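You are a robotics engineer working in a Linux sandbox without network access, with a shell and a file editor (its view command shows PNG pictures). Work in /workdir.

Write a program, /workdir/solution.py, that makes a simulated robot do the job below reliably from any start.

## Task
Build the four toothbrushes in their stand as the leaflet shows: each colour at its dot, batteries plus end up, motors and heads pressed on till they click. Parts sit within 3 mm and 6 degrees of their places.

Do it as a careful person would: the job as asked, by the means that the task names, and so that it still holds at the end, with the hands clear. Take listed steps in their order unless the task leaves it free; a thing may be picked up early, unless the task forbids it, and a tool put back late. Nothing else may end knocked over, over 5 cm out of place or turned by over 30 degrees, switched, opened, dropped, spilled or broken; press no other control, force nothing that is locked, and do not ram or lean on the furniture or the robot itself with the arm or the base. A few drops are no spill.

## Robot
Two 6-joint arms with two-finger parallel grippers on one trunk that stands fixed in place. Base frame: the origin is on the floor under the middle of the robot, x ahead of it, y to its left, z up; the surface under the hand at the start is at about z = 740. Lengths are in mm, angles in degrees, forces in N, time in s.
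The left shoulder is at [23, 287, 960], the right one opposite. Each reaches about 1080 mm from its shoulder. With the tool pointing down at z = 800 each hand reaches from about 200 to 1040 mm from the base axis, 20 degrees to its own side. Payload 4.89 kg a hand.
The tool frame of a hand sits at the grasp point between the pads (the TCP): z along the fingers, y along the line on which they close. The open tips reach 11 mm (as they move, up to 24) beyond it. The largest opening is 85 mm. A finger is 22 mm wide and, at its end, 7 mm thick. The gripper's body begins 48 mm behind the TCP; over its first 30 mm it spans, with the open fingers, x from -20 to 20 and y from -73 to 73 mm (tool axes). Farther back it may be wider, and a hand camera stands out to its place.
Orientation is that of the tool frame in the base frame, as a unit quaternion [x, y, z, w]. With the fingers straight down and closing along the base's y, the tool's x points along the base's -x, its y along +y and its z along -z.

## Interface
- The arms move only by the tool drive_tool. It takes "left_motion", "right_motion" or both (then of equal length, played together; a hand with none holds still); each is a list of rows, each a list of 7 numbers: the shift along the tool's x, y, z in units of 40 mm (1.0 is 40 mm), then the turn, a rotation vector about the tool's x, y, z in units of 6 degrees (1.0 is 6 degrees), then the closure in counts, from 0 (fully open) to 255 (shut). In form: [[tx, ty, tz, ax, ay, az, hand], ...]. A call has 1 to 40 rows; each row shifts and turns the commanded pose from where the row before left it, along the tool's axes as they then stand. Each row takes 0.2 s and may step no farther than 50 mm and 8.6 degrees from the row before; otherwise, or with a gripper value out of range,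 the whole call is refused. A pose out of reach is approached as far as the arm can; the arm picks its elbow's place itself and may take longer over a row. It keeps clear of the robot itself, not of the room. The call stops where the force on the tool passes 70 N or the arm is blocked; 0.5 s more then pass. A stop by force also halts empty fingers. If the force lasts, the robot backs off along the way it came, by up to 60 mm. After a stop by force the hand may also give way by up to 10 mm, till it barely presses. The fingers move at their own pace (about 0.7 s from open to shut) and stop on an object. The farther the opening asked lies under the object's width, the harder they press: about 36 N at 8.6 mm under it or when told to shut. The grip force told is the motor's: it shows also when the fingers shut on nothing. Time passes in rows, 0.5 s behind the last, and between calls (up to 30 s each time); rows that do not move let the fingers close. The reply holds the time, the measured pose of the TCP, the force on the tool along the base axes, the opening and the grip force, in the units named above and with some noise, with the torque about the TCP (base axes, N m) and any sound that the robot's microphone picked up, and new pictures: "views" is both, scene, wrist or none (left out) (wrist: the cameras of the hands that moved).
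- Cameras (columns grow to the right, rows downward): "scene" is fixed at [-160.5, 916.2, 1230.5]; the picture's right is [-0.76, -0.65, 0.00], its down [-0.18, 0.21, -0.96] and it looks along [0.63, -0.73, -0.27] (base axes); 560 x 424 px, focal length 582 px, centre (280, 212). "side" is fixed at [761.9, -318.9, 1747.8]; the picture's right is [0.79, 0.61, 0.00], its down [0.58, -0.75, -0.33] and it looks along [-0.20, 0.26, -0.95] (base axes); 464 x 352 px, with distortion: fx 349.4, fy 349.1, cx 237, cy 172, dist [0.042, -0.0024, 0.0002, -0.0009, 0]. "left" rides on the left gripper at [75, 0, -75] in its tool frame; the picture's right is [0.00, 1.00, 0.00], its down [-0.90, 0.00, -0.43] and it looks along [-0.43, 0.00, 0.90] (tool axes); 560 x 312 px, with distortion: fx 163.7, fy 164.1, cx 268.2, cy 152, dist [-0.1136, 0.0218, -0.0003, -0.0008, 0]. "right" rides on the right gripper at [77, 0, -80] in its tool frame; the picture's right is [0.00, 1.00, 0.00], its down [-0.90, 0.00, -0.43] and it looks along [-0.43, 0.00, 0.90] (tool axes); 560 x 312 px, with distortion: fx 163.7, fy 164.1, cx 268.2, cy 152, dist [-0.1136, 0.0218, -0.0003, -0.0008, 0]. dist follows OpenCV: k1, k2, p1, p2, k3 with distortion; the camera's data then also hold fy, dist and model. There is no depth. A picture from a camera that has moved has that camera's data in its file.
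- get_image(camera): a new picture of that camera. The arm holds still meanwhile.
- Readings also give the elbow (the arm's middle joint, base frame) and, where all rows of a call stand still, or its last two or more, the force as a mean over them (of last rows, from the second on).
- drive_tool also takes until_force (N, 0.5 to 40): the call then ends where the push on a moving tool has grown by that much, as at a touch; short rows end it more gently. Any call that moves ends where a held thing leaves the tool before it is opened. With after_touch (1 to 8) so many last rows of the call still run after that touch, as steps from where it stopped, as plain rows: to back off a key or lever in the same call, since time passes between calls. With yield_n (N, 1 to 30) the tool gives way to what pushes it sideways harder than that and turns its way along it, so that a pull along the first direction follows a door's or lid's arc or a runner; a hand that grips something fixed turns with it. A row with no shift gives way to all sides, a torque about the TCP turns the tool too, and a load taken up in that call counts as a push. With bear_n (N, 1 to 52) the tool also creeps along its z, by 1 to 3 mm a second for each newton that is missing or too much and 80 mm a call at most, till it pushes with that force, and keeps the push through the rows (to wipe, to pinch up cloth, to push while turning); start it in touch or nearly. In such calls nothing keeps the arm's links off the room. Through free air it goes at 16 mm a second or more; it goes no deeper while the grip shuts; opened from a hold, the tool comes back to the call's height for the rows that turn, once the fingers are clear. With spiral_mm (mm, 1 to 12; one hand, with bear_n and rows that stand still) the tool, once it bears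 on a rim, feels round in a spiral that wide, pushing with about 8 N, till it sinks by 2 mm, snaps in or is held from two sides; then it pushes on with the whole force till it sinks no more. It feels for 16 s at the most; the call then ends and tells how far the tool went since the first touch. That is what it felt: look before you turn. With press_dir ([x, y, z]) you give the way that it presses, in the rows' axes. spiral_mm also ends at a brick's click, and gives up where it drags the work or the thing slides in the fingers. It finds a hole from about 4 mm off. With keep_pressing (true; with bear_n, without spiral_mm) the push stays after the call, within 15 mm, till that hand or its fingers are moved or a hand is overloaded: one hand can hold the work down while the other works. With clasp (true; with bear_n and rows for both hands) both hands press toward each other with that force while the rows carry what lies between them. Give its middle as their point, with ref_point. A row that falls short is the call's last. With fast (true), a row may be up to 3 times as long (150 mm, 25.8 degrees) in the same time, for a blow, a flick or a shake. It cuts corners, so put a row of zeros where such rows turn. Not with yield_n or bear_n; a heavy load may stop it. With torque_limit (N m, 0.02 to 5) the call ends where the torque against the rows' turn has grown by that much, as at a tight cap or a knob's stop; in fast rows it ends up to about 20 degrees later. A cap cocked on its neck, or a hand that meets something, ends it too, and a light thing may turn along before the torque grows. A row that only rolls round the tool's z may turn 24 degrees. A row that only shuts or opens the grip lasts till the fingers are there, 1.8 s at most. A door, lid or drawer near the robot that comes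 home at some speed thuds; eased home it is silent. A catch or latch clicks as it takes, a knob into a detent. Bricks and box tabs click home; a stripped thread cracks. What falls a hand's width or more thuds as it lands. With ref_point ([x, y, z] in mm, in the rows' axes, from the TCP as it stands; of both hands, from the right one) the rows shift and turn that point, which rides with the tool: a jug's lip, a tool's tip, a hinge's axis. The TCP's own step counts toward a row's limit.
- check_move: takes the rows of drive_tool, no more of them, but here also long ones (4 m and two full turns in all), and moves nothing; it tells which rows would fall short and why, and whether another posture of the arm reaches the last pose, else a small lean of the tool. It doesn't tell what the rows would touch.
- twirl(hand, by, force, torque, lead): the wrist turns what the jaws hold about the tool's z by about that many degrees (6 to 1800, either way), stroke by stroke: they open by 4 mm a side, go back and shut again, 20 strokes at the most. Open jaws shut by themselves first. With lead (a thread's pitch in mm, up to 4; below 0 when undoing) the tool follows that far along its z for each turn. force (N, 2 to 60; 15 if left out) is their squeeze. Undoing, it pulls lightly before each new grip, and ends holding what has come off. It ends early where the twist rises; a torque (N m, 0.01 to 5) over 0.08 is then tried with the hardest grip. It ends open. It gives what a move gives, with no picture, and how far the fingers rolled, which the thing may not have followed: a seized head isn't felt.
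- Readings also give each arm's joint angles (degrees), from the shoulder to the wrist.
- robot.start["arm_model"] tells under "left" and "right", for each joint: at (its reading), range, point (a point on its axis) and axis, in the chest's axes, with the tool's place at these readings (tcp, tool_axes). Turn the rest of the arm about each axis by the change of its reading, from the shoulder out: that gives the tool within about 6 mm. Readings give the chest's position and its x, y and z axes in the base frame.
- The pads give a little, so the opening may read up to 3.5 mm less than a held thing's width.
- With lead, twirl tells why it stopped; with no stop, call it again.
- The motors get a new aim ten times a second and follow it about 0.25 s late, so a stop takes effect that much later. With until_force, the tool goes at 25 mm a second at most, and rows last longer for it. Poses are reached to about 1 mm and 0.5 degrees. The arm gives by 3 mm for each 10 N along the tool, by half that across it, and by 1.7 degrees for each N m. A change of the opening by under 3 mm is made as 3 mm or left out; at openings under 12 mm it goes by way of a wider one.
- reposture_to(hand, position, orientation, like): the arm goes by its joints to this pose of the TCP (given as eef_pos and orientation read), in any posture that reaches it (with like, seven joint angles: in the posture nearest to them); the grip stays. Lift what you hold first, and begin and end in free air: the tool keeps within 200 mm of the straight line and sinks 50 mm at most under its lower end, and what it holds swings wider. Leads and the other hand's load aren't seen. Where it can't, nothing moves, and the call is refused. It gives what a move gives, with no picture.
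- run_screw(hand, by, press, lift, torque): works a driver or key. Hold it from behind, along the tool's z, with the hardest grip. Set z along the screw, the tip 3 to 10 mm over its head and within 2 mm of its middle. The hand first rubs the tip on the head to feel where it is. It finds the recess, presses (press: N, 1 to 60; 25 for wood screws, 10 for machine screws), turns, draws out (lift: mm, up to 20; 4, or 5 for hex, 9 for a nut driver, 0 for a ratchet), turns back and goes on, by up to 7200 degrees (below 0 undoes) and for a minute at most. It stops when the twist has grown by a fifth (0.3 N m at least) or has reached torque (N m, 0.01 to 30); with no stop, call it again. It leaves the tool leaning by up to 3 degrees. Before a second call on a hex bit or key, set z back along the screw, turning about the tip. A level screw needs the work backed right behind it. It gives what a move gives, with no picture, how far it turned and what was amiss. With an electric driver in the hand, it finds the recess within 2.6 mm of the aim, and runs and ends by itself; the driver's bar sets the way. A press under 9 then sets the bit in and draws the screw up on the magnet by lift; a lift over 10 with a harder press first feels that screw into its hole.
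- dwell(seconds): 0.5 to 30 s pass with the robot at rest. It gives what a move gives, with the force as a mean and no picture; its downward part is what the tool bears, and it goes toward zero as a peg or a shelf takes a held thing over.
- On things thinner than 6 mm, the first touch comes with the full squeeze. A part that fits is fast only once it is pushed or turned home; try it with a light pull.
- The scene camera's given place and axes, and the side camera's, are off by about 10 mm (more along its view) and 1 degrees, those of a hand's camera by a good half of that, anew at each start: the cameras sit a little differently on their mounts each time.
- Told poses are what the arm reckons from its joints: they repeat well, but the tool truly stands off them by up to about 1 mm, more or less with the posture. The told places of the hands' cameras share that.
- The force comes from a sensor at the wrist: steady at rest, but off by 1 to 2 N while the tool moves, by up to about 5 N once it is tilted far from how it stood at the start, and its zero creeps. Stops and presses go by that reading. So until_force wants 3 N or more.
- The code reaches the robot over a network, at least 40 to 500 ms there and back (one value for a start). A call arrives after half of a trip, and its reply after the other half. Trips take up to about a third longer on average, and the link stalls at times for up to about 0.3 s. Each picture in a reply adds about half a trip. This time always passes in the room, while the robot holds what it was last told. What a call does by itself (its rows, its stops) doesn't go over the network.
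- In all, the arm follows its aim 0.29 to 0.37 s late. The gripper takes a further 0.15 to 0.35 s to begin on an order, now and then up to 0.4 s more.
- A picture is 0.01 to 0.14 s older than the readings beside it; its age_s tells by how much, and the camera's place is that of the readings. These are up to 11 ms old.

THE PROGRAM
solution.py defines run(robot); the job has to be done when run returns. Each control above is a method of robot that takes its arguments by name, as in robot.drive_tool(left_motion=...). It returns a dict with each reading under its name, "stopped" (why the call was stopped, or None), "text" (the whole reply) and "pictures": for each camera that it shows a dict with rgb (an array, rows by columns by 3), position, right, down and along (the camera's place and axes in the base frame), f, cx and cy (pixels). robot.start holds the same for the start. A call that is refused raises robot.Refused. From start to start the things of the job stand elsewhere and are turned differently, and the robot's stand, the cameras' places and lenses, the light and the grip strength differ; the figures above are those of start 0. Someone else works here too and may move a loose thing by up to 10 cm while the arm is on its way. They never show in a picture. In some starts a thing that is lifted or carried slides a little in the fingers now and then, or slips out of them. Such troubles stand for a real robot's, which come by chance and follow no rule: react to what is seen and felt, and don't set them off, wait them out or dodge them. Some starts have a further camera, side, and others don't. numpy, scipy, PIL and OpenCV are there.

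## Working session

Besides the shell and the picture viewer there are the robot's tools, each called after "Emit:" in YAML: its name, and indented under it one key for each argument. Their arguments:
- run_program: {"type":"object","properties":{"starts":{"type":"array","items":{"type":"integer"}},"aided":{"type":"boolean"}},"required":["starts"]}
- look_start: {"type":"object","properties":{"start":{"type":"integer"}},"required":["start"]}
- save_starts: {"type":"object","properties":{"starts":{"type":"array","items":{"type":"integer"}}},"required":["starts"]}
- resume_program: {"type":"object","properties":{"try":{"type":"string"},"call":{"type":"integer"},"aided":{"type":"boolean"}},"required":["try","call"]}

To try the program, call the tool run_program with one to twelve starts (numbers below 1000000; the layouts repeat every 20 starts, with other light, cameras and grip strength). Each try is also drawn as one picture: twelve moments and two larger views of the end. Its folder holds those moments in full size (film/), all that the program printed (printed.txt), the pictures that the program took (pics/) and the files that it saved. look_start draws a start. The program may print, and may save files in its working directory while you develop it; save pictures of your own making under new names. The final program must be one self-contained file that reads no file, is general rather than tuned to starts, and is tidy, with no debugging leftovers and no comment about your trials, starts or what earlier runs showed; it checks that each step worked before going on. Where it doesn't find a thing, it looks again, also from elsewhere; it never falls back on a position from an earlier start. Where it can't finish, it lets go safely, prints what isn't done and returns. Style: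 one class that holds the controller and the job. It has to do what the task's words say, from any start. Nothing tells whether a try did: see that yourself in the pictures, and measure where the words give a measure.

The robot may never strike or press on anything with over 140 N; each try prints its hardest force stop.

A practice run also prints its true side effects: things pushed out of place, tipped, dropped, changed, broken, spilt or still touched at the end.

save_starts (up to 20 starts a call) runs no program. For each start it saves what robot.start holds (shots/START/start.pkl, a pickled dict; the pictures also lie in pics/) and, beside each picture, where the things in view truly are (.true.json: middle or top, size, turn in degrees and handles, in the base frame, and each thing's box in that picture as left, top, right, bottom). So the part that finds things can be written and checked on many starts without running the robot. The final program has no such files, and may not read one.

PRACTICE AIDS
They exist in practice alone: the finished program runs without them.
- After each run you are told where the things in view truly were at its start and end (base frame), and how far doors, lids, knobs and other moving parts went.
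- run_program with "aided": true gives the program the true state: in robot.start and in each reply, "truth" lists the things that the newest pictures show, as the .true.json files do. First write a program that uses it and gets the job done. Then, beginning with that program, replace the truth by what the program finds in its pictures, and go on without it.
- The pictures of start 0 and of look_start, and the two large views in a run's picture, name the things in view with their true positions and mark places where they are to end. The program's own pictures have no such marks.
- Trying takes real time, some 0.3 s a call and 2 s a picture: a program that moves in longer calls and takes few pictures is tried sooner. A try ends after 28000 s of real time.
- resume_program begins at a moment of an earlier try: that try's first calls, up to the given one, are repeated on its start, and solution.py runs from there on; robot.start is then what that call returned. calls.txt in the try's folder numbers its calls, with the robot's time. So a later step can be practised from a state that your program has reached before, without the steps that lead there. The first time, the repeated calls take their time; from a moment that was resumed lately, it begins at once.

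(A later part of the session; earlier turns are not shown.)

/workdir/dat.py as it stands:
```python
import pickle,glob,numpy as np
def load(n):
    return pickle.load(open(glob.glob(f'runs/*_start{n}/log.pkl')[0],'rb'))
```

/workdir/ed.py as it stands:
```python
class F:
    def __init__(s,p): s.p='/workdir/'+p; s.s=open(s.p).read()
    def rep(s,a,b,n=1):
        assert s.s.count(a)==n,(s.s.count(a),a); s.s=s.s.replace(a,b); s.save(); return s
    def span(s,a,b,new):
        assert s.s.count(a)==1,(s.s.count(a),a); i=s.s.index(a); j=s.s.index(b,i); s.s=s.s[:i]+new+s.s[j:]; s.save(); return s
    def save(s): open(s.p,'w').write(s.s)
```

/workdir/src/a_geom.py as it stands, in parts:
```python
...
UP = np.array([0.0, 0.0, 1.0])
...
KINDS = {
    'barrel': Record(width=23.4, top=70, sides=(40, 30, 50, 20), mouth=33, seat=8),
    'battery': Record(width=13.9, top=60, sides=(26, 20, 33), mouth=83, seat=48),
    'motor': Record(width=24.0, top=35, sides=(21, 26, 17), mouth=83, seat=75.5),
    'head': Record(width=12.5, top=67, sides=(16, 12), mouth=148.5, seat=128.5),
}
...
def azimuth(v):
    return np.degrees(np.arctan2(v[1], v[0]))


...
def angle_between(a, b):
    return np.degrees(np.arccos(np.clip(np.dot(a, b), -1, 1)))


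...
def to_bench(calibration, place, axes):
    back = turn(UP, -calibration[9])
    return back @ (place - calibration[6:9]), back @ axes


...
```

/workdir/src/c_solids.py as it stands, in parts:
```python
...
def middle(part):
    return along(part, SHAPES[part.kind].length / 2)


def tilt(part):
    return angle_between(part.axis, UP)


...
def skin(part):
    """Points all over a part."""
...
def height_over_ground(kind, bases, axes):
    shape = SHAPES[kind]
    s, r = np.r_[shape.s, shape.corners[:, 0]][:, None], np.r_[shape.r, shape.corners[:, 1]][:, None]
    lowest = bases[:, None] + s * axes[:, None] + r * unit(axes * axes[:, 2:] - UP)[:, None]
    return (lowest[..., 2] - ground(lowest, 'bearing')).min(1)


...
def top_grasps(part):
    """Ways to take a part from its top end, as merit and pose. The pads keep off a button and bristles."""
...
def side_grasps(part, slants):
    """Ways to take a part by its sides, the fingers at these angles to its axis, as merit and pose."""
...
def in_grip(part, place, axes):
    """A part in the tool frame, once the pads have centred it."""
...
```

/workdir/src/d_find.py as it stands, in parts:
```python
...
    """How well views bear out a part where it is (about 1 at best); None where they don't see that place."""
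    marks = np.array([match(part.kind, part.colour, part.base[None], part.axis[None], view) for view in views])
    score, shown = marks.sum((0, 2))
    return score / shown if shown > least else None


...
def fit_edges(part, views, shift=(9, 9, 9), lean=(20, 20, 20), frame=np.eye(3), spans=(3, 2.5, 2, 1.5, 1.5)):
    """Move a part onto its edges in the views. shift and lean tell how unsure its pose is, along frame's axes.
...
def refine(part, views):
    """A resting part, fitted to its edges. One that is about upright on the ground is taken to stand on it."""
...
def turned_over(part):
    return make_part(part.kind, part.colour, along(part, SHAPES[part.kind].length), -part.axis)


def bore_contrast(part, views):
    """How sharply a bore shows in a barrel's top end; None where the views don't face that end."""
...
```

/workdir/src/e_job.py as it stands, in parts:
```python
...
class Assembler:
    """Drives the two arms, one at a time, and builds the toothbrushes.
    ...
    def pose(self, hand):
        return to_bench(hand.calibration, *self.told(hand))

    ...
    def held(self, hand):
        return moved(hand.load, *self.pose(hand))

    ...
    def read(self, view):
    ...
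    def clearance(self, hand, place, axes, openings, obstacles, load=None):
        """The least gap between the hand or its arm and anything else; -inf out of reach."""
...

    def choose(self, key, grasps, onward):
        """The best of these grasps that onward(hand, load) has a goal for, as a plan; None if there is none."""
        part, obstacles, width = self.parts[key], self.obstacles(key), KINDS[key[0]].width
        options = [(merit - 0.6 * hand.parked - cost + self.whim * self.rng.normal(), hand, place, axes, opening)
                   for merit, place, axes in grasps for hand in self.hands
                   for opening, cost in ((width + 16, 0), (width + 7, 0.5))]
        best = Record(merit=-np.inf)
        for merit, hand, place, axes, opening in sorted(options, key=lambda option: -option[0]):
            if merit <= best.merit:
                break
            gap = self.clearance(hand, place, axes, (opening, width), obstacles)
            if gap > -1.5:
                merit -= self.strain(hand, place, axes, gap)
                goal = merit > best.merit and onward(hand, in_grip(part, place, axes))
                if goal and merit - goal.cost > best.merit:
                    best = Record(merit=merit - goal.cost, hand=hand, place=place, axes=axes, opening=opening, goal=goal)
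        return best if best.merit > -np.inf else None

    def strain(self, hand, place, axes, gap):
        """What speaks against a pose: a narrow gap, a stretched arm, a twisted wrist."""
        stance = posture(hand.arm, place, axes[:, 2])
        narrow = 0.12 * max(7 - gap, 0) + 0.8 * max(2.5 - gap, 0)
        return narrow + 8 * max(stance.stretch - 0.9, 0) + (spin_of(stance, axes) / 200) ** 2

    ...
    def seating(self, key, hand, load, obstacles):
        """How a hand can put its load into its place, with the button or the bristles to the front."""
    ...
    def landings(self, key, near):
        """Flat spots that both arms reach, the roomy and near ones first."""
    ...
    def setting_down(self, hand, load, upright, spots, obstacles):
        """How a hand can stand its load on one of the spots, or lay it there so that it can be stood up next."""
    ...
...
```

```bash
        if axes[2, 2] > -0.35 or (place + gripper_points(round(opening), 8) @ axes.T)[:, 2].min() < 1:
            return None
        for (rank, spot), yaw in product(enumerate(spots[:30]), (0, -30, 30, -60, 60, -90, 90, -120, 120, -150, 150, 180)):
            pose = rest(load, spot, yaw)
            gap = self.clearance(hand, *pose, [opening], obstacles, load)
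            if gap > 2.4 and distance.cdist(skin(moved(load, *pose))[::3], obstacles[::3]).min() > 15:
                if upright or self.can_erect(moved(load, *pose), obstacles):
                    return Record(upright=upright, spot=spot, yaw=yaw, cost=rank / 30)
        return None

    def can_erect(self, part, obstacles):
        """Whether a lying part can be taken in the way that suits standing it up best."""
        grasps = [grasp for grasp in side_grasps(part, ERECTING[:1]) if grasp[0] == 0]
        return any(self.clearance(hand, place, axes, [KINDS[part.kind].width + 16], obstacles) > 2.4
                   for _, place, axes in grasps for hand in self.hands)

    def plan(self, key, fit):
        """The next move of a part: into its place if it is to be fitted, else stood up, else laid elsewhere."""
        part, obstacles = self.parts[key], self.obstacles(key)
        spots = self.landings(key, middle(part))
        known = part.facing is not None or part.kind in ('barrel', 'battery')
        if fit and known and tilt(part) < 1:
            clear = np.vstack([skin(other) for (_, colour), other in self.parts.items()
                               if colour != key[1] and np.linalg.norm(middle(other)[:2]) < 300] + [[[0, 0, -999]]])
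            plan = self.choose(key, top_grasps(part), lambda hand, load: self.seating(key, hand, load, clear))
            if plan:
                return plan
        erecting = [*top_grasps(part), *side_grasps(part, ERECTING)] if tilt(part) < 50 else side_grasps(part, ERECTING)
        return (self.choose(key, erecting, lambda hand, load: self.setting_down(hand, load, True, spots, obstacles))
                or self.choose(key, side_grasps(part, LAYING),
                               lambda hand, load: self.setting_down(hand, load, False, spots, obstacles)))

    # ------------------------------------------------------------ handling

    def pick(self, key, plan, views):
        """Take a part, after a last look from just over it."""
        hand, part, out = plan.hand, self.parts[key], way_out(plan.axes)
        self.travel(hand, plan.place + 45 * out, plan.axes, plan.opening)
        if self.slide(hand, plan.place + 45 * out, step=5, until_force=5):
            raise RuntimeError('something is in the way of the fingers')
        view = behind([self.read(self.shoot(hand))], self.around(key))
        if has_moved(part, view):
            raise RuntimeError(f'the {key[1]} {key[0]} has moved')
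        bias = self.aim(hand)[0] - self.pose(hand)[0]
        if self.slide(hand, plan.place + 0.7 * bias, step=4, until_force=4):
            if (self.pose(hand)[0] - plan.place) @ out > 2:
                raise RuntimeError('something is in the way of the fingers')
        self.grip(hand, 0)
        if not self.holds(hand, key[0]):
            self.grip(hand, plan.opening)
            raise RuntimeError(f'the fingers missed the {key[1]} {key[0]}')
        hand.key, hand.load = key, in_grip(self.parts.pop(key), *self.pose(hand))
        self.rise(hand, 25)

    def check_load(self, hand):
        """See how the part sits in the fingers. Returns whether it has slid."""
        view = behind([self.read(self.shoot(hand))], self.around(None))[0]
        place, axes = self.pose(hand)
        part = slid(self.held(hand), view, axes, self.rng)
        if part:
            hand.load = relative(part, place, axes)
        return part is not None

    def let_go(self, hand, margin):
        """Open the fingers by a margin and draw them clear of the part."""
        part, hand.load = self.held(hand), None
        self.parts[hand.key] = part
        self.grip(hand, KINDS[part.kind].width + margin)
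        self.rise(hand, 45)

    def put_down(self, hand, goal):
        """Set the load down on the board, by touch."""
        rest = upright_pose if goal.upright else lying_pose
        self.travel(hand, *rest(hand.load, goal.spot, goal.yaw))
        if self.check_load(hand):
            goal = self.way_down(hand, goal.upright)
            rest = upright_pose if goal.upright else lying_pose
            self.travel(hand, *rest(hand.load, goal.spot, goal.yaw))
        place, axes = rest(hand.load, goal.spot, goal.yaw)
        if not self.slide(hand, place + 8 * UP, step=5, until_force=4):
            self.slide(hand, place - 8 * UP, step=1.6, until_force=3)
        if self.pose(hand)[0][2] > place[2] + 13:
            raise RuntimeError('the spot is not free')
        self.let_go(hand, 12)

    def way_down(self, hand, upright=True):
        spots, obstacles = self.landings(None, self.pose(hand)[0]), self.obstacles(None)
        goal = (self.setting_down(hand, hand.load, upright, spots, obstacles)
                or self.setting_down(hand, hand.load, not upright, spots, obstacles))
        if goal is None:
            raise RuntimeError('there is no room to set the part down')
        return goal

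    def steer(self, hand, foot, yaw):
        """Lower the load's foot to a point, making up for how the arm has stood off its aim."""
        bias = moved(hand.load, *self.aim(hand)).base - self.held(hand).base
        self.slide(hand, *upright_pose(hand.load, foot + bias * [0.85, 0.85, 0], yaw), step=10)

    def enter(self, hand, seat, yaw):
        """Lower the load into its mouth, feeling for it where it meets the rim. Returns whether it is in."""
        mouth = KINDS[hand.load.kind].mouth
        for height in (22, 15, 9, 4):
            self.steer(hand, np.r_[seat[:2], mouth + height], yaw)
        self.slide(hand, self.aim(hand)[0] - 10 * UP, step=1.4, until_force=4)
        if self.held(hand).base[2] > mouth - 3:
            self.bear(hand, 7, 3, spiral_mm=4)
            self.bear(hand, 3)
            self.slide(hand, *upright_pose(hand.load, self.held(hand).base, yaw))
        return self.held(hand).base[2] < mouth - 3

    def insert(self, hand, goal):
        """Put the load into its place; press a motor or a head on till it clicks."""
        key, seat, self.clicked = hand.key, self.seat(hand.key), False
        for _ in range(2):
            self.travel(hand, *upright_pose(hand.load, np.r_[seat[:2], KINDS[key[0]].mouth + 30], goal.yaw))
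            self.check_load(hand)
            if self.enter(hand, seat, goal.yaw):
                break
            self.rise(hand, 15)
        else:
            raise RuntimeError(f'the {key[1]} {key[0]} does not go in')
        if key[0] in ('motor', 'head'):
            for force in (10, 17, 24, 31, 38, 45, 52, 52):
                if not self.clicked:
                    self.bear(hand, force)
            self.bear(hand, 3)
            home = self.clicked
        else:
            depth = self.held(hand).base[2] - seat[2] + (4 if key[0] == 'barrel' else 0)
            self.slide(hand, self.aim(hand)[0] - depth * UP, step=2.5, until_force=6)
            if self.held(hand).base[2] > seat[2] + 2:
                self.bear(hand, 15, 10)
                self.bear(hand, 3)
            home = self.held(hand).base[2] < seat[2] + 6
        if not home:
            raise RuntimeError(f'the {key[1]} {key[0]} does not go home')
        self.let_go(hand, 8)
        self.done.add(key)
        if key[0] == 'battery':
            del self.parts[key]

    def recover(self):
        """After a setback: draw the hands clear, and set down what they still hold."""
        for hand, _ in product(self.hands, range(3)):
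            try:
                if hand.load and not self.holds(hand, hand.load.kind):
                    self.lose(hand.key, middle(self.held(hand)))
                    hand.load = None
                if self.pose(hand)[0][2] < FLOOR or hand.load:
                    self.rise(hand, 40)
                if hand.load:
                    self.put_down(hand, self.way_down(hand))
            except RuntimeError as setback:
                print(f'Setback: {setback}.')

    # ------------------------------------------------------------ the job

    def move(self, key, fit):
        """Examine a part and make its next move. Returns whether there was one."""
        part = self.parts[key]
        hand = self.nearest_hand(middle(part), *([self.seat(key)] if fit and tilt(part) < 10 else []))
        views = self.examine(key, hand)
        plan = self.plan(key, fit)
        if plan is None:
            return False
        self.pick(key, plan, views)
        if hasattr(plan.goal, 'spot'):
            self.put_down(plan.hand, plan.goal)
        else:
            self.insert(plan.hand, plan.goal)
            self.examine(key if key in self.parts else ('barrel', key[1]), plan.hand)
        return True

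    def advance(self, key, crowded):
        """Bring a part one move nearer to its place; where it is crowded in, move a neighbour aside."""
        for lost in list(self.last_seen):
            if lost in self.last_seen:
                self.search_near(lost)
        if key not in self.parts:
            self.search_all(key)
        if key not in self.parts:
            raise RuntimeError(f'the {key[1]} {key[0]} is not to be found')
        if self.move(key, True):
            return
        gaps = {other: distance.cdist(skin(part), skin(self.parts[key])).min()
                for other, part in self.parts.items() if other != key and other not in self.done}
        neighbours = [other for other in sorted(gaps, key=gaps.get) if gaps[other] < 70]
        if not (crowded and any(self.move(other, False) for other in neighbours if other in self.parts)):
            raise RuntimeError(f'the {key[1]} {key[0]} cannot be taken as it lies')

    def do_step(self, kind, colours):
        """Fit the parts of one kind. A part that meets a setback waits for the others."""
        setbacks, moves = dict.fromkeys(colours, 0), dict.fromkeys(colours, 0)
        while True:
            left = [colour for colour in colours if (kind, colour) not in self.done and moves[colour] < 14]
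            if not left:
                return
            colour = min(left, key=lambda colour: setbacks[colour] // 2)
            moves[colour] += 1
            self.whim = 0.15 * min(max(setbacks[colour] - 1, 0), 3)
            try:
                self.advance((kind, colour), setbacks[colour] > 1)
            except RuntimeError as setback:
                print(f'Setback: {setback}.')
                setbacks[colour] += 1
                self.recover()

    def run(self):
        try:
            self.get_bearings()
            colours = COLOURS
            for kind in KINDS:
                self.do_step(kind, colours)
                colours = [colour for colour in colours if (kind, colour) in self.done]
        except RuntimeError as setback:
            print(f'Stopped: {setback}.')
        for hand in self.hands:
            self.park(hand)
        missing = [f'{colour} {kind}' for kind, colour in product(KINDS, COLOURS) if (kind, colour) not in self.done]
        print(f'Not fitted: {", ".join(missing)}.' if missing else 'All four toothbrushes are built.')


def run(robot):
    Assembler(robot).run()
E
python3 - <<'E'
from ed import F
F('src/a_geom.py').rep("from scipy.optimize import least_squares\n","from scipy.optimize import least_squares, linear_sum_assignment\nfrom scipy.spatial import distance as spatial\n").rep("""FLOOR = 85
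""","""FLOOR = 85
AREA = (-260, 260, -560, 560)
SEARCH_ORDER = ('barrel', 'head', 'motor', 'battery')
# Angles between the fingers and a part's axis in which it can be stood up, or else laid down elsewhere.
ERECTING, LAYING = (40, 52, 65), (90, 70, 110, 135)
""").rep("from scipy.spatial import distance as spatial\n","from scipy.spatial.distance import cdist\n")
f=F('src/e_job.py'); f.s=f.s.replace('distance.cdist','cdist'); f.save()
F('src/b_cam.py').rep("""def adjust(""","""def dot_sightings(views):
    \"\"\"The dots as near views that are already placed show them: (view, number of the dot, pixel).\"\"\"
    sightings = []
    for view, (k, dot) in product(views, enumerate(DOTS)):
        if np.linalg.norm(view.p - dot) < 260 and unit(view.p - dot)[2] > 0.55:
            pixel = dot_centre(view, dot)
            if pixel is not None and np.linalg.norm(pixel - project(view, dot)) < 2:
                sightings.append((view, k, pixel))
    return sightings


def adjust(""").rep("""sightings of the dots: (view, number of the dot, pixel).""","""sightings of the dots, and the median miss in pixels.""")
F('src/c_solids.py').rep("""def top_grasps""","""def way_out(axes):
    \"\"\"Upwards in the plane of the fingers.\"\"\"
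    return unit(UP - axes[2, 1] * axes[:, 1])


def top_grasps""").rep("""def make_reliefs""","""def square(centre, half):
    return centre[0] - half, centre[0] + half, centre[1] - half, centre[1] + half


def make_reliefs""").rep("""def height_over_ground""","""def in_sight(eye, points, parts):
    \"\"\"The share of points that neither the fixtures nor these parts hide from an eye.\"\"\"
    lines = points[:, None] + unit(eye - points)[:, None] * np.arange(12, 120, 6)[:, None]
    hidden = lines[..., 2] < ground(lines)
    for part in parts:
        hidden |= depth_inside(part, lines) > -5
    return 1 - hidden.any(1).mean()


def height_over_ground""")
f=F('src/d_find.py')
f.rep("""def likeness(part, views):""","""def likeness(part, views, least=0.12):""").rep("shown > 0.12 else","shown > least else")
f.rep("""def look_up(""","""def dot_colours(views):
    \"\"\"The colours of the dots, from left to right.\"\"\"
    marks = sum(sample(view.shades[..., :4].astype(np.float32), project(view, DOTS)) for view in views)
    return [COLOURS[k] for k in linear_sum_assignment(-marks)[1]]


def look_up(""")
f.s+='''

def locate(guess, views, rng, fitted):
    """A part that close views show near a guess, or None; and a side that has yet to be looked from, or None."""
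    part = guess
    if not fitted:
        part = best_pose(guess.kind, guess.colour, along(guess, SHAPES[guess.kind].middle), views, rng, guess)[0]
    part = part and refine(part, views)
    if not (part and is_there(part, views)):
        return None, None
    sides = [unit((view.p - part.base) * [1, 1, 0]) for view in views]
    if part.kind == 'barrel':
        part = part if part.axis @ guess.axis > 0 else turned_over(part)
        top, foot = bore_contrast(part, views), bore_contrast(turned_over(part), views)
        if top is None and foot is None:
            return part, unit(part.axis * [1, 1, 0]) * np.sign(part.axis @ (FRONT + sides[-1]))
        wrong = (OPEN_BORE if foot is None else foot) > (OPEN_BORE if top is None else top)
        return turned_over(part) if wrong else part, None
    if part.kind == 'head':
        part.facing = bristle_way(part, views)
    if part.kind == 'motor' and tilt(part) < 1:
        part.facing = button_way(part, views)
        if part.facing is None:
            return part, -unit(sum(sides))
        if max(side @ part.facing for side in sides) < 0.75:
            return part, part.facing
    return part, None


def has_moved(part, views):
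    fitted, met = fit_edges(part, views, (2, 2, 0.5), (1, 1, 1))
    return met < 0.5 or np.linalg.norm(middle(fitted) - middle(part)) > 2.5


def slid(part, view, axes, rng):
    return None
'''
f.save()
F('src/a_geom.py').rep("BORE = 7.6\n","BORE, OPEN_BORE = 7.6, 1.2\n")
E
cat > t_plan.py <<'E'
# offline: planner + routes on a kinematic stub
import time,glob,sys,pickle
exec(''.join(open(f).read() for f in sorted(glob.glob('src/[a-e]_*.py'))))
from dat import *
cals=pickle.load(open('cals.pkl','rb'))
class Stub:
    class Refused(Exception): pass
    def __init__(s,start): s.start=start; s.r=dict(start); s.rows=0; s.P={h:(np.array(start[h+'_eef_pos']),Rotation.from_quat(start[h+'_orientation']).as_matrix()) for h in HANDS}
    def drive_tool(s,**k):
        h='left' if 'left_motion' in k else 'right'; p,R=s.P[h]; assert len(k[h+'_motion'])<=40
        for r in k[h+'_motion']:
            assert np.linalg.norm(r[:3])*40<=50 and np.linalg.norm(r[3:6])*6<=8.6,r
            p=p+R@np.array(r[:3])*40; R=R@turn(r[3:6],6); s.rows+=1
        s.rows+=3; s.P[h]=(p,R); s.r[h+'_eef_pos']=p; s.r[h+'_orientation']=Rotation.from_matrix(R).as_quat(); s.r['stopped']=None
        return s.r
class Dry(Assembler):
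    def holds(s,h,k): return True
    def shoot(s,h):
        p,R=s.pose(h); s.pics+=1; return Record(p=p+R@CAMERA)
    def read(s,v): return v
    def get_bearings(s):
        for h in s.hands: s.set_calibration(h,cals[s.n][h.name]); s.sweep(h,0)
        s.leaflet,parts=pickle.load(open(f'v/parts{s.n}.pkl','rb')); s.holes=dict(zip(COLOURS,HOLES)); k=0
        for p in parts:
            if p.bad: continue
            if p.kind=='barrel' and tilt(p)>45 and p.axis[0]<0: p=turned_over(p)
            if p.kind=='battery': s.parts['battery',COLOURS[k]]=p; k+=1
            else: s.parts[p.kind,p.colour]=p
        for key in product(KINDS,COLOURS):
            if key not in s.parts: s.parts[key]=make_part(key[0],key[1],(124,322,-12) if key[0]=='barrel' else (10,398,-12),UP)
    def examine(s,key,hand):
        p=s.parts[key]; V=[]
        for _ in range(2): V.append(s.look(hand,along(p,np.linspace(5,45,5)),V,key))
        if tilt(p)<5:
            p.axis=UP.copy()
            if p.facing is None and p.kind in('motor','head'): p.facing=FRONT if p.kind=='head' else heading(s.rng.uniform(0,360))
        s.lk.append((round(np.linalg.norm(V[0].p-middle(p))),round(np.linalg.norm(V[1].p-middle(p)))))
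        return V
    def plan(s,key,fit):
        t=time.time(); P=super().plan(key,fit); p=s.parts[key]; t=time.time()-t
        if P is None: s.out+=f' [{key[0][:3]}{key[1][0]} NONE {t:.0f}s]'; return
        g=s.clearance(P.hand,P.place,P.axes,(P.opening,KINDS[p.kind].width),s.obstacles(key))
        what='fit' if not hasattr(P.goal,'spot') else 'up' if P.goal.upright else 'lay'
        if what!='fit' or P.merit<-1.5 or t>3: s.out+=f' [{key[0][:3]}{key[1][0]} {what} {P.hand.name[0]} m{P.merit:.1f} sl{angle_between(P.axes[:,2],-p.axis):.0f} r{np.degrees(np.arcsin(P.axes[2,1])):.0f} g{g:.1f}'+(f' {t:.0f}s]' if t>2 else ']')
        return P
    def check_load(s,h): s.pics+=1; return False
    def enter(s,h,seat,yaw): s.slide(h,*upright_pose(h.load,seat,yaw)); s.clicked=True; return True
behind=lambda v,p:v
has_moved=lambda p,v:False
for n in map(int,sys.argv[1:]):
    t=time.time(); R=Stub(load(n)['start']); A=Dry(R); A.n=n; A.out=''; A.pics=0; A.lk=[]
    A.run(); print(n,A.out,f'| sim {R.rows*.2:.0f}s pics {A.pics} cpu {time.time()-t:.0f}s lookdist {np.percentile(A.lk,[50,90,100])}',flush=True)
E
python3 t_plan.py 100 101
```

```text
All four toothbrushes are built.
100  [barb lay l m-0.3 sl90 r0 g4.9] [barb up r m-3.7 sl52 r0 g1.7] [motr up r m-0.5 sl52 r0 g5.6] [moty up r m-0.4 sl40 r-0 g4.7] [motg up r m-0.6 sl52 r0 g4.6] [motb up r m-2.9 sl40 r14 g1.8] | sim 805s pics 136 cpu 13s lookdist [147. 165. 183.]
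All four toothbrushes are built.
101  [bary lay l m-0.4 sl90 r0 g5.0] [bary up l m-3.7 sl52 r-0 g1.7] [batr up l m-0.7 sl52 r-0 g3.7] [motr up r m-1.5 sl52 r0 g2.9] [moty up r m-0.2 sl40 r-0 g8.6] [motg lay r m-0.3 sl90 r0 g4.7] [motg up l m-3.5 sl52 r0 g1.9] [motb up r m-0.8 sl65 r0 g5.3] | sim 869s pics 143 cpu 15s lookdist [147.  170.3 182. ]
```

```bash
cd /workdir && python3 - <<'E'
from ed import F
F('t_plan.py').rep("        p=s.parts[key]; V=[]\n","        p=s.parts[key]; V=[]\n        g=height_over_ground(p.kind,p.base[None],p.axis[None])[0]\n        if g<-5 and key not in s.done: p.base[2]-=g\n")
E
(python3 t_plan.py $(seq 100 109) > o1.txt 2>&1 & python3 t_plan.py $(seq 110 119) > o2.txt 2>&1; wait); cat o1.txt o2.txt | grep -v "All four" | cut -c1-520
```

```text
100  [barb lay l m-0.3 sl90 r0 g4.9] [barb up r m-0.6 sl52 r0 g4.9] [motr up r m-0.5 sl52 r0 g5.6] [moty up r m-0.4 sl40 r-0 g4.7] [motg up r m-0.6 sl52 r0 g4.6] [motb up r m-2.9 sl40 r14 g1.8] | sim 793s pics 136 cpu 12s lookdist [147.  162.5 183. ]
101  [bary lay l m-0.4 sl90 r0 g5.0] [bary up l m-0.4 sl40 r-0 g3.8] [batr up l m-0.7 sl52 r-0 g3.7] [motr up r m-1.5 sl52 r0 g2.9] [moty up r m-0.2 sl40 r-0 g8.6] [motg lay r m-0.3 sl90 r0 g4.7] [motg up l m-0.6 sl52 r0 g4.7] [motb up r m-0.8 sl65 r0 g5.3] | sim 868s pics 143 cpu 12s lookdist [147. 169. 182.]
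102  [barg lay r m-0.2 sl90 r-0 g5.2] [barg up r m-0.4 sl40 r0 g4.9] [batb up r m-0.7 sl52 r-0 g3.7] [motr up r m-0.4 sl52 r0 g5.9] [moty up r m-0.6 sl52 r0 g4.6] [motg lay r m-7.1 sl70 r28 g0.1 3s] [motg up r m-0.4 sl40 r-0 g4.7] [motb up r m-1.6 sl65 r0 g4.6] | sim 854s pics 144 cpu 15s lookdist [147.  172.1 182. ]
Setback: the right arm finds no way there.
103  [barr lay l m-1.0 sl90 r-14 g3.4] [barr up l m-0.5 sl40 r-0 g3.8] [batb up r m-0.7 sl52 r0 g3.7] [motr up r m-5.7 sl65 r0 g-0.6] [moty up r m-1.2 sl65 r0 g4.8] [motg up r m-5.5 sl40 r-14 g-0.7] [hear fit r m-1.5 sl0 r0 g3.4] | sim 816s pics 139 cpu 13s lookdist [147. 168. 180.]
104  [motr up r m-3.6 sl40 r-14 g3.4] [moty up r m-0.3 sl40 r-0 g4.5] [motg up r m-5.9 sl40 r14 g-1.2] [motb lay r m-0.7 sl90 r0 g2.5] [motb up r m-0.4 sl40 r-0 g4.7] | sim 745s pics 132 cpu 11s lookdist [147.  165.7 180. ]
105  [bary up l m-2.2 sl65 r0 g3.7] [barb lay l m-0.3 sl90 r-0 g4.9] [barb up l m-0.4 sl40 r-0 g4.9] [motr up r m-4.2 sl65 r27 g2.3] [moty up r m-0.5 sl52 r0 g5.6] | sim 766s pics 132 cpu 13s lookdist [147. 168. 184.]
106  [motr up r m-0.9 sl40 r0 g3.1] [moty up r m-1.9 sl65 r0 g2.3] [motb up r m-0.5 sl40 r-0 g4.5] | sim 674s pics 124 cpu 10s lookdist [147. 165. 172.]
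107  [barb lay l m-0.2 sl90 r-0 g4.9] [barb up l m-0.3 sl40 r-0 g4.9] [motr up r m-1.1 sl52 r0 g4.9] [moty up r m-0.6 sl52 r0 g4.8] [motg up r m-2.9 sl65 r0 g3.2] [motb lay r m-0.3 sl90 r0 g4.5] [motb up r m-0.6 sl52 r0 g4.7] | sim 822s pics 140 cpu 13s lookdist [147.  168.3 183. ]
108  [barb lay l m-0.2 sl90 r-0 g5.3] [barb up l m-0.8 sl40 r0 g4.9] [batr up r m-2.6 sl65 r-0 g3.9] [motr up r m-7.7 sl65 r-28 g-0.3] [moty up r m-0.4 sl40 r-0 g4.7] [motg up r m-0.6 sl52 r-0 g4.8] [motb lay r m-0.9 sl110 r0 g4.8] [motb up r m-0.6 sl52 r0 g4.7] | sim 888s pics 144 cpu 16s lookdist [147.  171.1 183. ]
109  [motr up r m-6.7 sl65 r-28 g0.7] [moty up r m-0.5 sl40 r0 g5.4] [motb up r m-6.2 sl65 r-14 g0.3] | sim 683s pics 124 cpu 12s lookdist [147. 165. 179.]
110  [motr up r m-3.8 sl40 r14 g3.8] [moty up r m-3.5 sl52 r14 g2.6] [motb up r m-7.6 sl65 r14 g-1.3] | sim 670s pics 124 cpu 12s lookdist [147. 156. 174.]
111  [motr up r m-5.3 sl65 r-14 g2.8] [moty up r m-5.2 sl40 r14 g0.5] [motg up r m-4.2 sl65 r-14 g2.2] [motb up r m-0.6 sl40 r-0 g4.7] | sim 745s pics 128 cpu 12s lookdist [147. 165. 209.]
112  [motr up r m-1.6 sl65 r0 g2.2] [moty up r m-1.1 sl65 r0 g6.6] [motg up r m-2.1 sl52 r0 g4.6] [motb up r m-0.8 sl65 r0 g5.1] | sim 734s pics 127 cpu 11s lookdist [147. 165. 180.]
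113  [barr lay r m-0.8 sl90 r0 g5.1] [barr up l m-0.4 sl40 r-0 g3.8] [batb lay l m-1.8 sl135 r0 g4.4] [batb up r m-0.5 sl40 r-0 g3.5] [motr up r m-3.7 sl40 r14 g3.8] [moty up r m-0.4 sl40 r-0 g4.9] [motg up r m-1.1 sl65 r0 g2.8] [motb up r m-1.1 sl65 r0 g3.2] | sim 864s pics 144 cpu 13s lookdist [147.  173.2 183. ]
114  [motr up l m-3.1 sl65 r0 g4.7] [moty up r m-0.3 sl40 r0 g5.0] [motg up r m-4.2 sl65 r-14 g1.8] [motb up l m-1.6 sl40 r-0 g4.9] | sim 754s pics 128 cpu 12s lookdist [147. 165. 179.]
115  [bary lay l m-0.2 sl90 r-0 g5.3] [bary up l m-0.6 sl40 r-0 g3.1] [barg lay l m-0.2 sl90 r-0 g4.9] [barg up l m-0.6 sl40 r-0 g3.1] [motr up r m-4.5 sl40 r-14 g1.7] [moty up r m-0.5 sl40 r-0 g5.4] [motg up r m-5.6 sl40 r14 g0.8] [motb up r m-2.8 sl40 r14 g2.2] | sim 856s pics 144 cpu 13s lookdist [147.  173.1 183. ]
116  [barb up l m-0.0 sl40 r-0 g7.8] [batr up l m-0.6 sl52 r-0 g4.7] [motr lay r m-3.4 sl70 r-14 g1.6] [motr up r m-0.3 sl40 r0 g4.7] [moty up r m-1.6 sl65 r-0 g3.2] [motg up r m-0.6 sl40 r-0 g4.7] [motb up r m-0.7 sl40 r-0 g4.3] | sim 808s pics 139 cpu 12s lookdist [147.  168.3 178. ]
117  [barr lay r m-0.3 sl90 r-0 g4.9] [barr up l m-0.4 sl40 r-0 g3.8] [motr up r m-6.4 sl40 r0 g-1.3] [moty up r m-0.9 sl65 r0 g5.3] [motg up r m-1.5 sl65 r-0 g4.9] [motb up r m-8.5 sl65 r28 g-1.3] | sim 813s pics 136 cpu 11s lookdist [147. 171. 199.]
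118  [motr up r m-0.8 sl65 r0 g5.7] [moty up r m-0.3 sl40 r-0 g4.6] [motb up r m-0.4 sl40 r-0 g4.8] | sim 677s pics 124 cpu 10s lookdist [147. 165. 181.]
119  [bary lay l m-5.7 sl90 r28 g1.0] [bary up l m-0.5 sl40 r-0 g4.9] [motr up r m-0.9 sl65 r0 g4.6] [moty up r m-0.8 sl52 r-0 g2.9] [motg up r m-2.8 sl40 r14 g1.9] [motb up r m-0.7 sl40 r-0 g4.6] | sim 776s pics 136 cpu 12s lookdist [147. 170. 182.]
```

```bash
cd /workdir && python3 - <<'E'
from ed import F
f=F('src/e_job.py')
f.span("""    def choose(self""","""    def strain""",'''    def choose(self, key, grasps, onward, best):
        """A better plan than the best so far, among grasps that onward(hand, load) has a goal for."""
        part, obstacles, width = self.parts[key], self.obstacles(key), KINDS[key[0]].width
        options = [(merit - 0.6 * hand.parked - cost + self.whim * self.rng.normal(), hand, place, axes, opening)
                   for merit, place, axes in grasps for hand in self.hands
                   for opening, cost in ((width + 16, 0), (width + 7, 0.5))]
        for merit, hand, place, axes, opening in sorted(options, key=lambda option: -option[0]):
            if merit <= best.merit:
                break
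            gap = self.clearance(hand, place, axes, (opening, width), obstacles)
            if gap > -1.5:
                merit -= self.strain(hand, place, axes, gap)
                goal = merit > best.merit and onward(hand, in_grip(part, place, axes))
                if goal and merit - goal.cost > best.merit:
                    best = Record(merit=merit - goal.cost, hand=hand, place=place, axes=axes, opening=opening, goal=goal)
        return best

''')
f.span("""        spots = self.landings(key, middle(part))
""","""    # ------------------------------------------------------------ handling""",'''        plan = Record(merit=-12, goal=None)
        if fit and tilt(part) < 1 and (part.facing is not None or part.kind in ('barrel', 'battery')):
            others = np.vstack([skin(other) for (_, colour), other in self.parts.items() if colour != key[1]] + [FAR])
            plan = self.choose(key, top_grasps(part), lambda hand, load: self.seating(key, hand, load, others), plan)
            if plan.goal:
                return plan
        spots = self.landings(key, middle(part))
        erecting = [*(top_grasps(part) if tilt(part) < 50 else []), *side_grasps(part, ERECTING)]
        laying = [(merit - 2.5, place, axes) for merit, place, axes in side_grasps(part, LAYING)]
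        for grasps, upright in ((erecting, True), (laying, False)):
            plan = self.choose(key, grasps, lambda hand, load: self.setting_down(hand, load, upright, spots, obstacles),
                               plan)
        return plan

''')
f.rep("+ [[[0, 0, -999]]])","+ [FAR])")
f.rep("""        if plan is None:
            return False
""","""        if plan.goal is None:
            return False
""")
f.span("""            colour = min(left, key""","""            moves[colour] += 1""","""            if colour not in left or (kind, colour) not in self.parts or tilt(self.parts[kind, colour]) > 1 or failed:
                colour = max(left, key=lambda colour: self.ease((kind, colour)) - 2 * setbacks[colour])
""")
f.rep("""        setbacks, moves = dict.fromkeys(colours, 0), dict.fromkeys(colours, 0)
""","""        setbacks, moves, colour, failed = dict.fromkeys(colours, 0), dict.fromkeys(colours, 0), None, False
""").rep("""                self.advance((kind, colour), setbacks[colour] > 1)
""","""                self.advance((kind, colour), setbacks[colour] > 1)
                failed = False
""").rep("""                setbacks[colour] += 1
""","""                setbacks[colour], failed = setbacks[colour] + 1, True
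""").rep('''    def do_step(''','''    def ease(self, key):
        if key not in self.parts:
            return -13
        return 0 if tilt(self.parts[key]) < 1 else self.plan(key, True).merit

    def do_step(''')
F('src/a_geom.py').rep("FLOOR = 85\n","FAR = np.array([0.0, 0.0, -999.0])\nFLOOR = 85\n")
F('t_plan.py').rep("if P is None: s.out+=f' [{key[0][:3]}{key[1][0]} NONE {t:.0f}s]'; return","if sys._getframe(1).f_code.co_name=='ease': return P\n        if P.goal is None: s.out+=f' [{key[0][:3]}{key[1][0]} NONE {t:.0f}s]'; return P").rep("if what!='fit' or P.merit<-1.5 or t>3:","if P.merit<-2.5 or t>3:")
E
cat > dev.py <<'E'


# ================================================================ dev only
import time as _time, pickle as _pickle, traceback as _tb, base64 as _b64, zlib as _zlib, resource as _res
_T0 = _time.time()
_S = Record(calls=0, pics=0, truth=None, log=None, A=None, depth=0)
def _log(*a):
    if _S.log is None: _S.log = open('log.txt', 'w')
    print(f'[{_S.calls} t{_S.A.readings.get("clock", 0):.0f} r{_time.time() - _T0:.0f}]', *a, file=_S.log, flush=True)
def _v(v, d=1): return '(' + ','.join(f'{x:.{d}f}' for x in np.ravel(v)) + ')'
def _k(key): return f'{key[0]}/{key[1]}' if key else '-'
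def _p(p):
    if p is None: return 'None'
    return f'{p.kind[:3]}:{p.colour[:1]} m{_v(middle(p))} t{tilt(p):.1f}' + (f' a{azimuth(p.axis):.0f}' if tilt(p) > 1 else '') + (f' f{azimuth(p.facing):.1f}' if p.facing is not None else '')
def _true(p, hand):
    if not _S.truth or p is None: return ''
    T = [t for t in _S.truth if p.kind in t['name']]
    if not T: return ' T-'
    c = [to_bench(hand.calibration, np.array(t['centre'], float), np.eye(3))[0] for t in T]
    k = int(np.argmin([np.linalg.norm(x - middle(p)) for x in c]))
    return f' | true d{_v(c[k] - middle(p))} t{T[k].get("tilt")} yaw{T[k].get("yaw", T[k].get("turn"))}'
class _Robot:
    def __init__(s, r): s.r = r; s.start = r.start; s.Refused = r.Refused
    def __getattr__(s, n):
        def call(**k):
            rep = getattr(s.r, n)(**k); _S.calls += 1
            if n == 'get_image': _S.pics += 1; _S.truth = rep.get('truth')
            if rep.get('heard') or (rep.get('stopped') and 'as was asked' not in rep['stopped']): _log('  !!', rep.get('heard'), rep.get('stopped'))
            return rep
        return call
def _wrap(name, before=None, after=None):
    f = getattr(Assembler, name)
    def g(self, *a, **k):
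        if before: before(self, *a, **k)
        r = f(self, *a, **k)
        if after: after(self, r, *a, **k)
        return r
    setattr(Assembler, name, g)
def _state(A, key, crowded):
    d = {k: v for k, v in vars(A).items() if k != 'robot'}
    d['readings'] = {k: v for k, v in A.readings.items() if k not in ('pictures', 'truth', 'text')}
    d['hands'] = [{k: v for k, v in vars(h).items() if k not in ('rays', 'masks')} for h in A.hands]
    _pickle.dump(d, open(f'state_{_S.calls}.pkl', 'wb'))
    _log('== advance', _k(key))
def _keep(A, view, *a, **k):
    h = view.hand
    view.n = _S.calls
    if KEEP:
        d = dict(n=_S.calls, hand=h.name, told=view.told, focal=view.focal, centre=view.centre, dist=view.dist, tool=view.tool, opening=view.opening, cal=h.calibration, grey=getattr(h, 'grey', None),
                 leaflet=A.leaflet, parts=dict(A.parts), load=h.load, truth=_S.truth, why=_tb.extract_stack()[-3].name, png=cv2.imencode('.png', view.rgb)[1].tobytes() if KEEP > 1 else None)
        _pickle.dump(d, open('views.pkl', 'ab'))
def _hs(A, h):
    R = A.readings
    return f'F{_v(R[h.name + "_wrist_force"])} w{R[h.name + "_grip_width"]}' + (f' foot{_v(A.held(h).base, 2)} t{tilt(A.held(h)):.1f}' if h.load else f' tcp{_v(A.pose(h)[0])}')
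def _plan(A, P, key, fit):
    if _tb.extract_stack()[-3].name == 'ease': return
    if P.goal is None: return _log(' plan none')
    p = A.parts[key]
    _log(f' plan {P.hand.name} m{P.merit:.1f} slant{angle_between(P.axes[:, 2], -p.axis):.0f} roll{np.degrees(np.arcsin(P.axes[2, 1])):.0f} down{angle_between(P.axes[:, 2], -UP):.0f} open{P.opening:.0f} gap{A.clearance(P.hand, P.place, P.axes, (P.opening, KINDS[p.kind].width), A.obstacles(key)):.1f}',
         {k: (_v(v, 0) if isinstance(v, np.ndarray) else v if isinstance(v, bool) else round(float(v), 1)) for k, v in vars(P.goal).items()})
_wrap('advance', _state)
_wrap('shoot', None, _keep)
_wrap('get_bearings', None, lambda A, r: (_log('cal', [_v(h.calibration) for h in A.hands], 'leaflet', _v(A.leaflet), list(A.holes)), [_log('  ', _k(k), _p(p)) for k, p in A.parts.items()]))
_wrap('examine', None, lambda A, r, key, h: _log(' examined', _k(key), h.name, [v.n for v in r], _p(A.parts.get(key)), _true(A.parts.get(key), h)))
_wrap('plan', None, _plan)
_wrap('lose', lambda A, key, place: _log(' LOSE', _k(key), _v(place), _tb.extract_stack()[-3].name))
_wrap('pick_out', None, lambda A, r, keys, *a: 0 < len(keys) < 16 and _log(' pick_out', [(_k(k), _p(A.parts.get(k))) for k in keys]))
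_wrap('search_all', lambda A, key: _log(' search_all', _k(key)))
_wrap('grip', None, lambda A, r, h, o: _log('  grip', round(o), _hs(A, h)))
_wrap('bear', None, lambda A, r, h, n, *a, **k: _log('  bear', n, k or '', _hs(A, h)))
_wrap('steer', None, lambda A, r, h, foot, yaw: _log('  steer', _v(A.held(h).base - foot, 2)))
_wrap('slide', None, lambda A, r, h, *a, **k: 'until_force' in k and _log('  guarded', r, _hs(A, h)))
_wrap('check_load', None, lambda A, r, h: _log('  load', r, _p(A.held(h)), _true(A.held(h), h)))
_wrap('recover', lambda A: _log(' SETBACK', __import__('sys').exc_info()[1]))
_wrap('on_aim', None, lambda A, r, h: r or _log('  off aim', _hs(A, h)))
_has_moved, _locate = has_moved, locate
def has_moved(part, views):
    f, met = fit_edges(part, views, (2, 2, 0.5), (1, 1, 1)); l = likeness(part, views)
    _log(f'  last look d{_v(middle(f) - middle(part))} met{met:.2f} like{-9 if l is None else l:.2f}', _true(part, views[0].hand))
    return _has_moved(part, views)
def locate(guess, views, rng, fitted):
    p, w = _locate(guess, views, rng, fitted)
    q = p or refine(guess, views); l = likeness(q, views)
    _log(f'  locate {p is not None} d{_v(middle(q) - middle(guess))} met{fit_edges(q, views, spans=(1.5,))[1]:.2f} like{-9 if l is None else l:.2f}', (bore_contrast(q, views), bore_contrast(turned_over(q), views)) if q.kind == 'barrel' else '', '' if w is None else 'more')
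    return p, w
def run(robot):
    try:
        if STATE:
            A = _S.A = Assembler.__new__(Assembler); vars(A).update(_pickle.loads(_zlib.decompress(_b64.b64decode(STATE))))
            A.hands = [Record(**h, rays=None, masks={}) for h in A.hands]; A.robot = _Robot(robot); A.get_bearings = lambda: None; _S.calls = CALLS
        else:
            A = _S.A = Assembler(_Robot(robot))
        A.run()
    except Exception:
        print(_tb.format_exc()[-900:]); _log(_tb.format_exc())
    for k, p in A.parts.items(): _log('end', _k(k), _p(p))
    print(f'calls {_S.calls} pics {_S.pics} sim {A.readings["clock"]:.0f} real {_time.time() - _T0:.0f} cpu {_time.process_time():.0f} mem {_res.getrusage(0).ru_maxrss // 1024}')
E
cat > build.py <<'E'
# python3 build.py final | dev [keep] [statefile]
import glob,sys,base64,zlib,re
s=''.join(open(f).read() for f in sorted(glob.glob('/workdir/src/[a-e]_*.py')))
if sys.argv[1]=='dev':
    keep=int(sys.argv[2]) if len(sys.argv)>2 else 1
    st=sys.argv[3] if len(sys.argv)>3 else None
    s+=f"\nKEEP={keep}\nSTATE={base64.b64encode(zlib.compress(open(st,'rb').read())) if st else None!r}\nCALLS={int(re.findall(r'state_([0-9]+)',st)[0]) if st else 0}\n"+open('/workdir/dev.py').read()
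compile(s,'s','exec'); open('/workdir/solution.py','w').write(s); print(s.count('\n'),'lines')
E
python3 build.py dev 1; python3 -c "
from dat import *
D=load(100); print(D['things'][0]); print([l['truth'] for l in D['log'] if l['truth']][3][:2])"; ls runs/012_start0 runs/011_start119 runs/011_start119/pics | head -30; head -5 runs/011_start119/calls.txt
```

```text
1730 lines
{'name': 'toothbrush barrel', 'centre': [793.0, 332.0, 777.0], 'size': [24.0, 24.0, 75.0], 'yaw': -97.0, 'tilt': 0, 'foot_top_z': [740.0, 815.0]}
[{'name': 'toothbrush barrel', 'centre': [793.0, 332.0, 777.0], 'size': [24.0, 24.0, 75.0], 'yaw': -97.0, 'tilt': 0, 'foot_top_z': [740.0, 815.0]}, {'name': 'toothbrush battery', 'centre': [597.0, 168.0, 777.0], 'size': [14.0, 14.0, 50.0], 'yaw': 175.0, 'tilt': 0, 'foot_top_z': [752.0, 802.0]}]
runs/011_start119:
calls.txt
film
film.png
log.pkl
pics
printed.txt
solution.py

runs/011_start119/pics:
000_left.json
000_left.png
000_right.json
000_right.png
000_scene.json
000_scene.png
000_side.json
000_side.png
003_left.json
003_left.png
004_right.json
004_right.png
008_left.json
008_left.png
010_left.json
010_left.png
012_left.json
012_left.png
015_left.json
015_left.png
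1 1.3 s drive_tool
2 2.8 s drive_tool
3 2.9 s get_image
4 3.0 s get_image
5 5.0 s drive_tool
```

```bash
cd /workdir && (python3 t_plan.py $(seq 100 109) > o1.txt 2>&1 & python3 t_plan.py $(seq 110 119) > o2.txt 2>&1; wait); cat o1.txt o2.txt | grep -v "All four" | sed 's/lookdist.*//' | cut -c1-420
```

```text
100  [barb lay l m-2.8 sl90 r0 g4.9] [motb up r m-2.9 sl40 r14 g1.8] | sim 785s pics 136 cpu 20s 
101  [bary lay l m-2.9 sl90 r0 g5.0] [motg lay r m-2.8 sl90 r0 g4.7] | sim 840s pics 143 cpu 17s 
102  [barg lay r m-2.7 sl90 r-0 g5.2] [motg lay r m-9.6 sl70 r28 g0.1 2s] | sim 848s pics 144 cpu 27s 
103  [barr lay l m-2.5 sl90 r-0 g8.2] [motg up r m-2.6 sl40 r-14 g2.3] [motr lay r m-2.8 sl90 r0 g4.4] | sim 819s pics 139 cpu 24s 
104  [motb lay r m-3.2 sl90 r0 g2.5] [motr up r m-3.2 sl40 r-14 g3.5] [motg lay r m-5.9 sl70 r-14 g1.8] | sim 774s pics 136 cpu 24s 
105  [barb lay l m-2.8 sl90 r-0 g4.9] | sim 762s pics 132 cpu 17s 
106  | sim 686s pics 124 cpu 11s 
107  [barb lay l m-2.7 sl90 r-0 g4.9] [motb lay r m-2.8 sl90 r0 g4.5] [motg up r m-3.0 sl65 r0 g3.2] | sim 836s pics 140 cpu 20s 
108  [barb lay l m-2.7 sl90 r-0 g5.3] [motb lay r m-3.4 sl110 r0 g4.8] [motr lay r m-9.4 sl90 r28 g-0.2 3s] | sim 906s pics 148 cpu 40s 
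109  [motb up r m-6.2 sl65 r-14 g0.3] | sim 690s pics 124 cpu 19s 
110  [moty up r m-3.5 sl52 r14 g2.6] [motr up r m-3.8 sl40 r14 g3.8] [motb up r m-7.6 sl65 r14 g-1.3] | sim 660s pics 124 cpu 20s 
111  [moty up r m-5.2 sl40 r14 g0.5] [motr up r m-5.3 sl65 r-14 g2.8] [motg lay r m-2.8 sl90 r-0 g4.5] | sim 771s pics 132 cpu 23s 
112  | sim 738s pics 127 cpu 13s 
113  [barr lay l m-2.8 sl90 r0 g5.1] [batb lay l m-4.3 sl135 r0 g4.4] [motg up r m-2.8 sl65 r14 g2.9] [motr up r m-3.7 sl40 r14 g3.8] | sim 851s pics 144 cpu 21s 
114  [motr up l m-2.6 sl65 r0 g4.8] [motg lay r m-2.8 sl90 r0 g4.7] | sim 760s pics 132 cpu 21s 
115  [bary lay l m-2.7 sl90 r-0 g5.3] [barg lay l m-2.8 sl90 r-0 g4.9] [motb up r m-2.8 sl40 r14 g2.2] [motr up r m-4.5 sl40 r-14 g1.7] [motg lay r m-4.8 sl90 r-0 g1.5] | sim 870s pics 148 cpu 30s 
116  [motr lay r m-5.9 sl70 r-14 g1.6] | sim 805s pics 139 cpu 19s 
117  [barr lay l m-2.8 sl90 r-0 g4.9] [motb lay r m-3.7 sl135 r-0 g4.7] [motr up r m-6.4 sl40 r0 g-1.3] | sim 846s pics 140 cpu 26s 
118  | sim 692s pics 124 cpu 11s 
119  [bary lay l m-8.2 sl90 r28 g1.0] [motg up r m-2.8 sl40 r14 g1.9] | sim 783s pics 136 cpu 21s 
```

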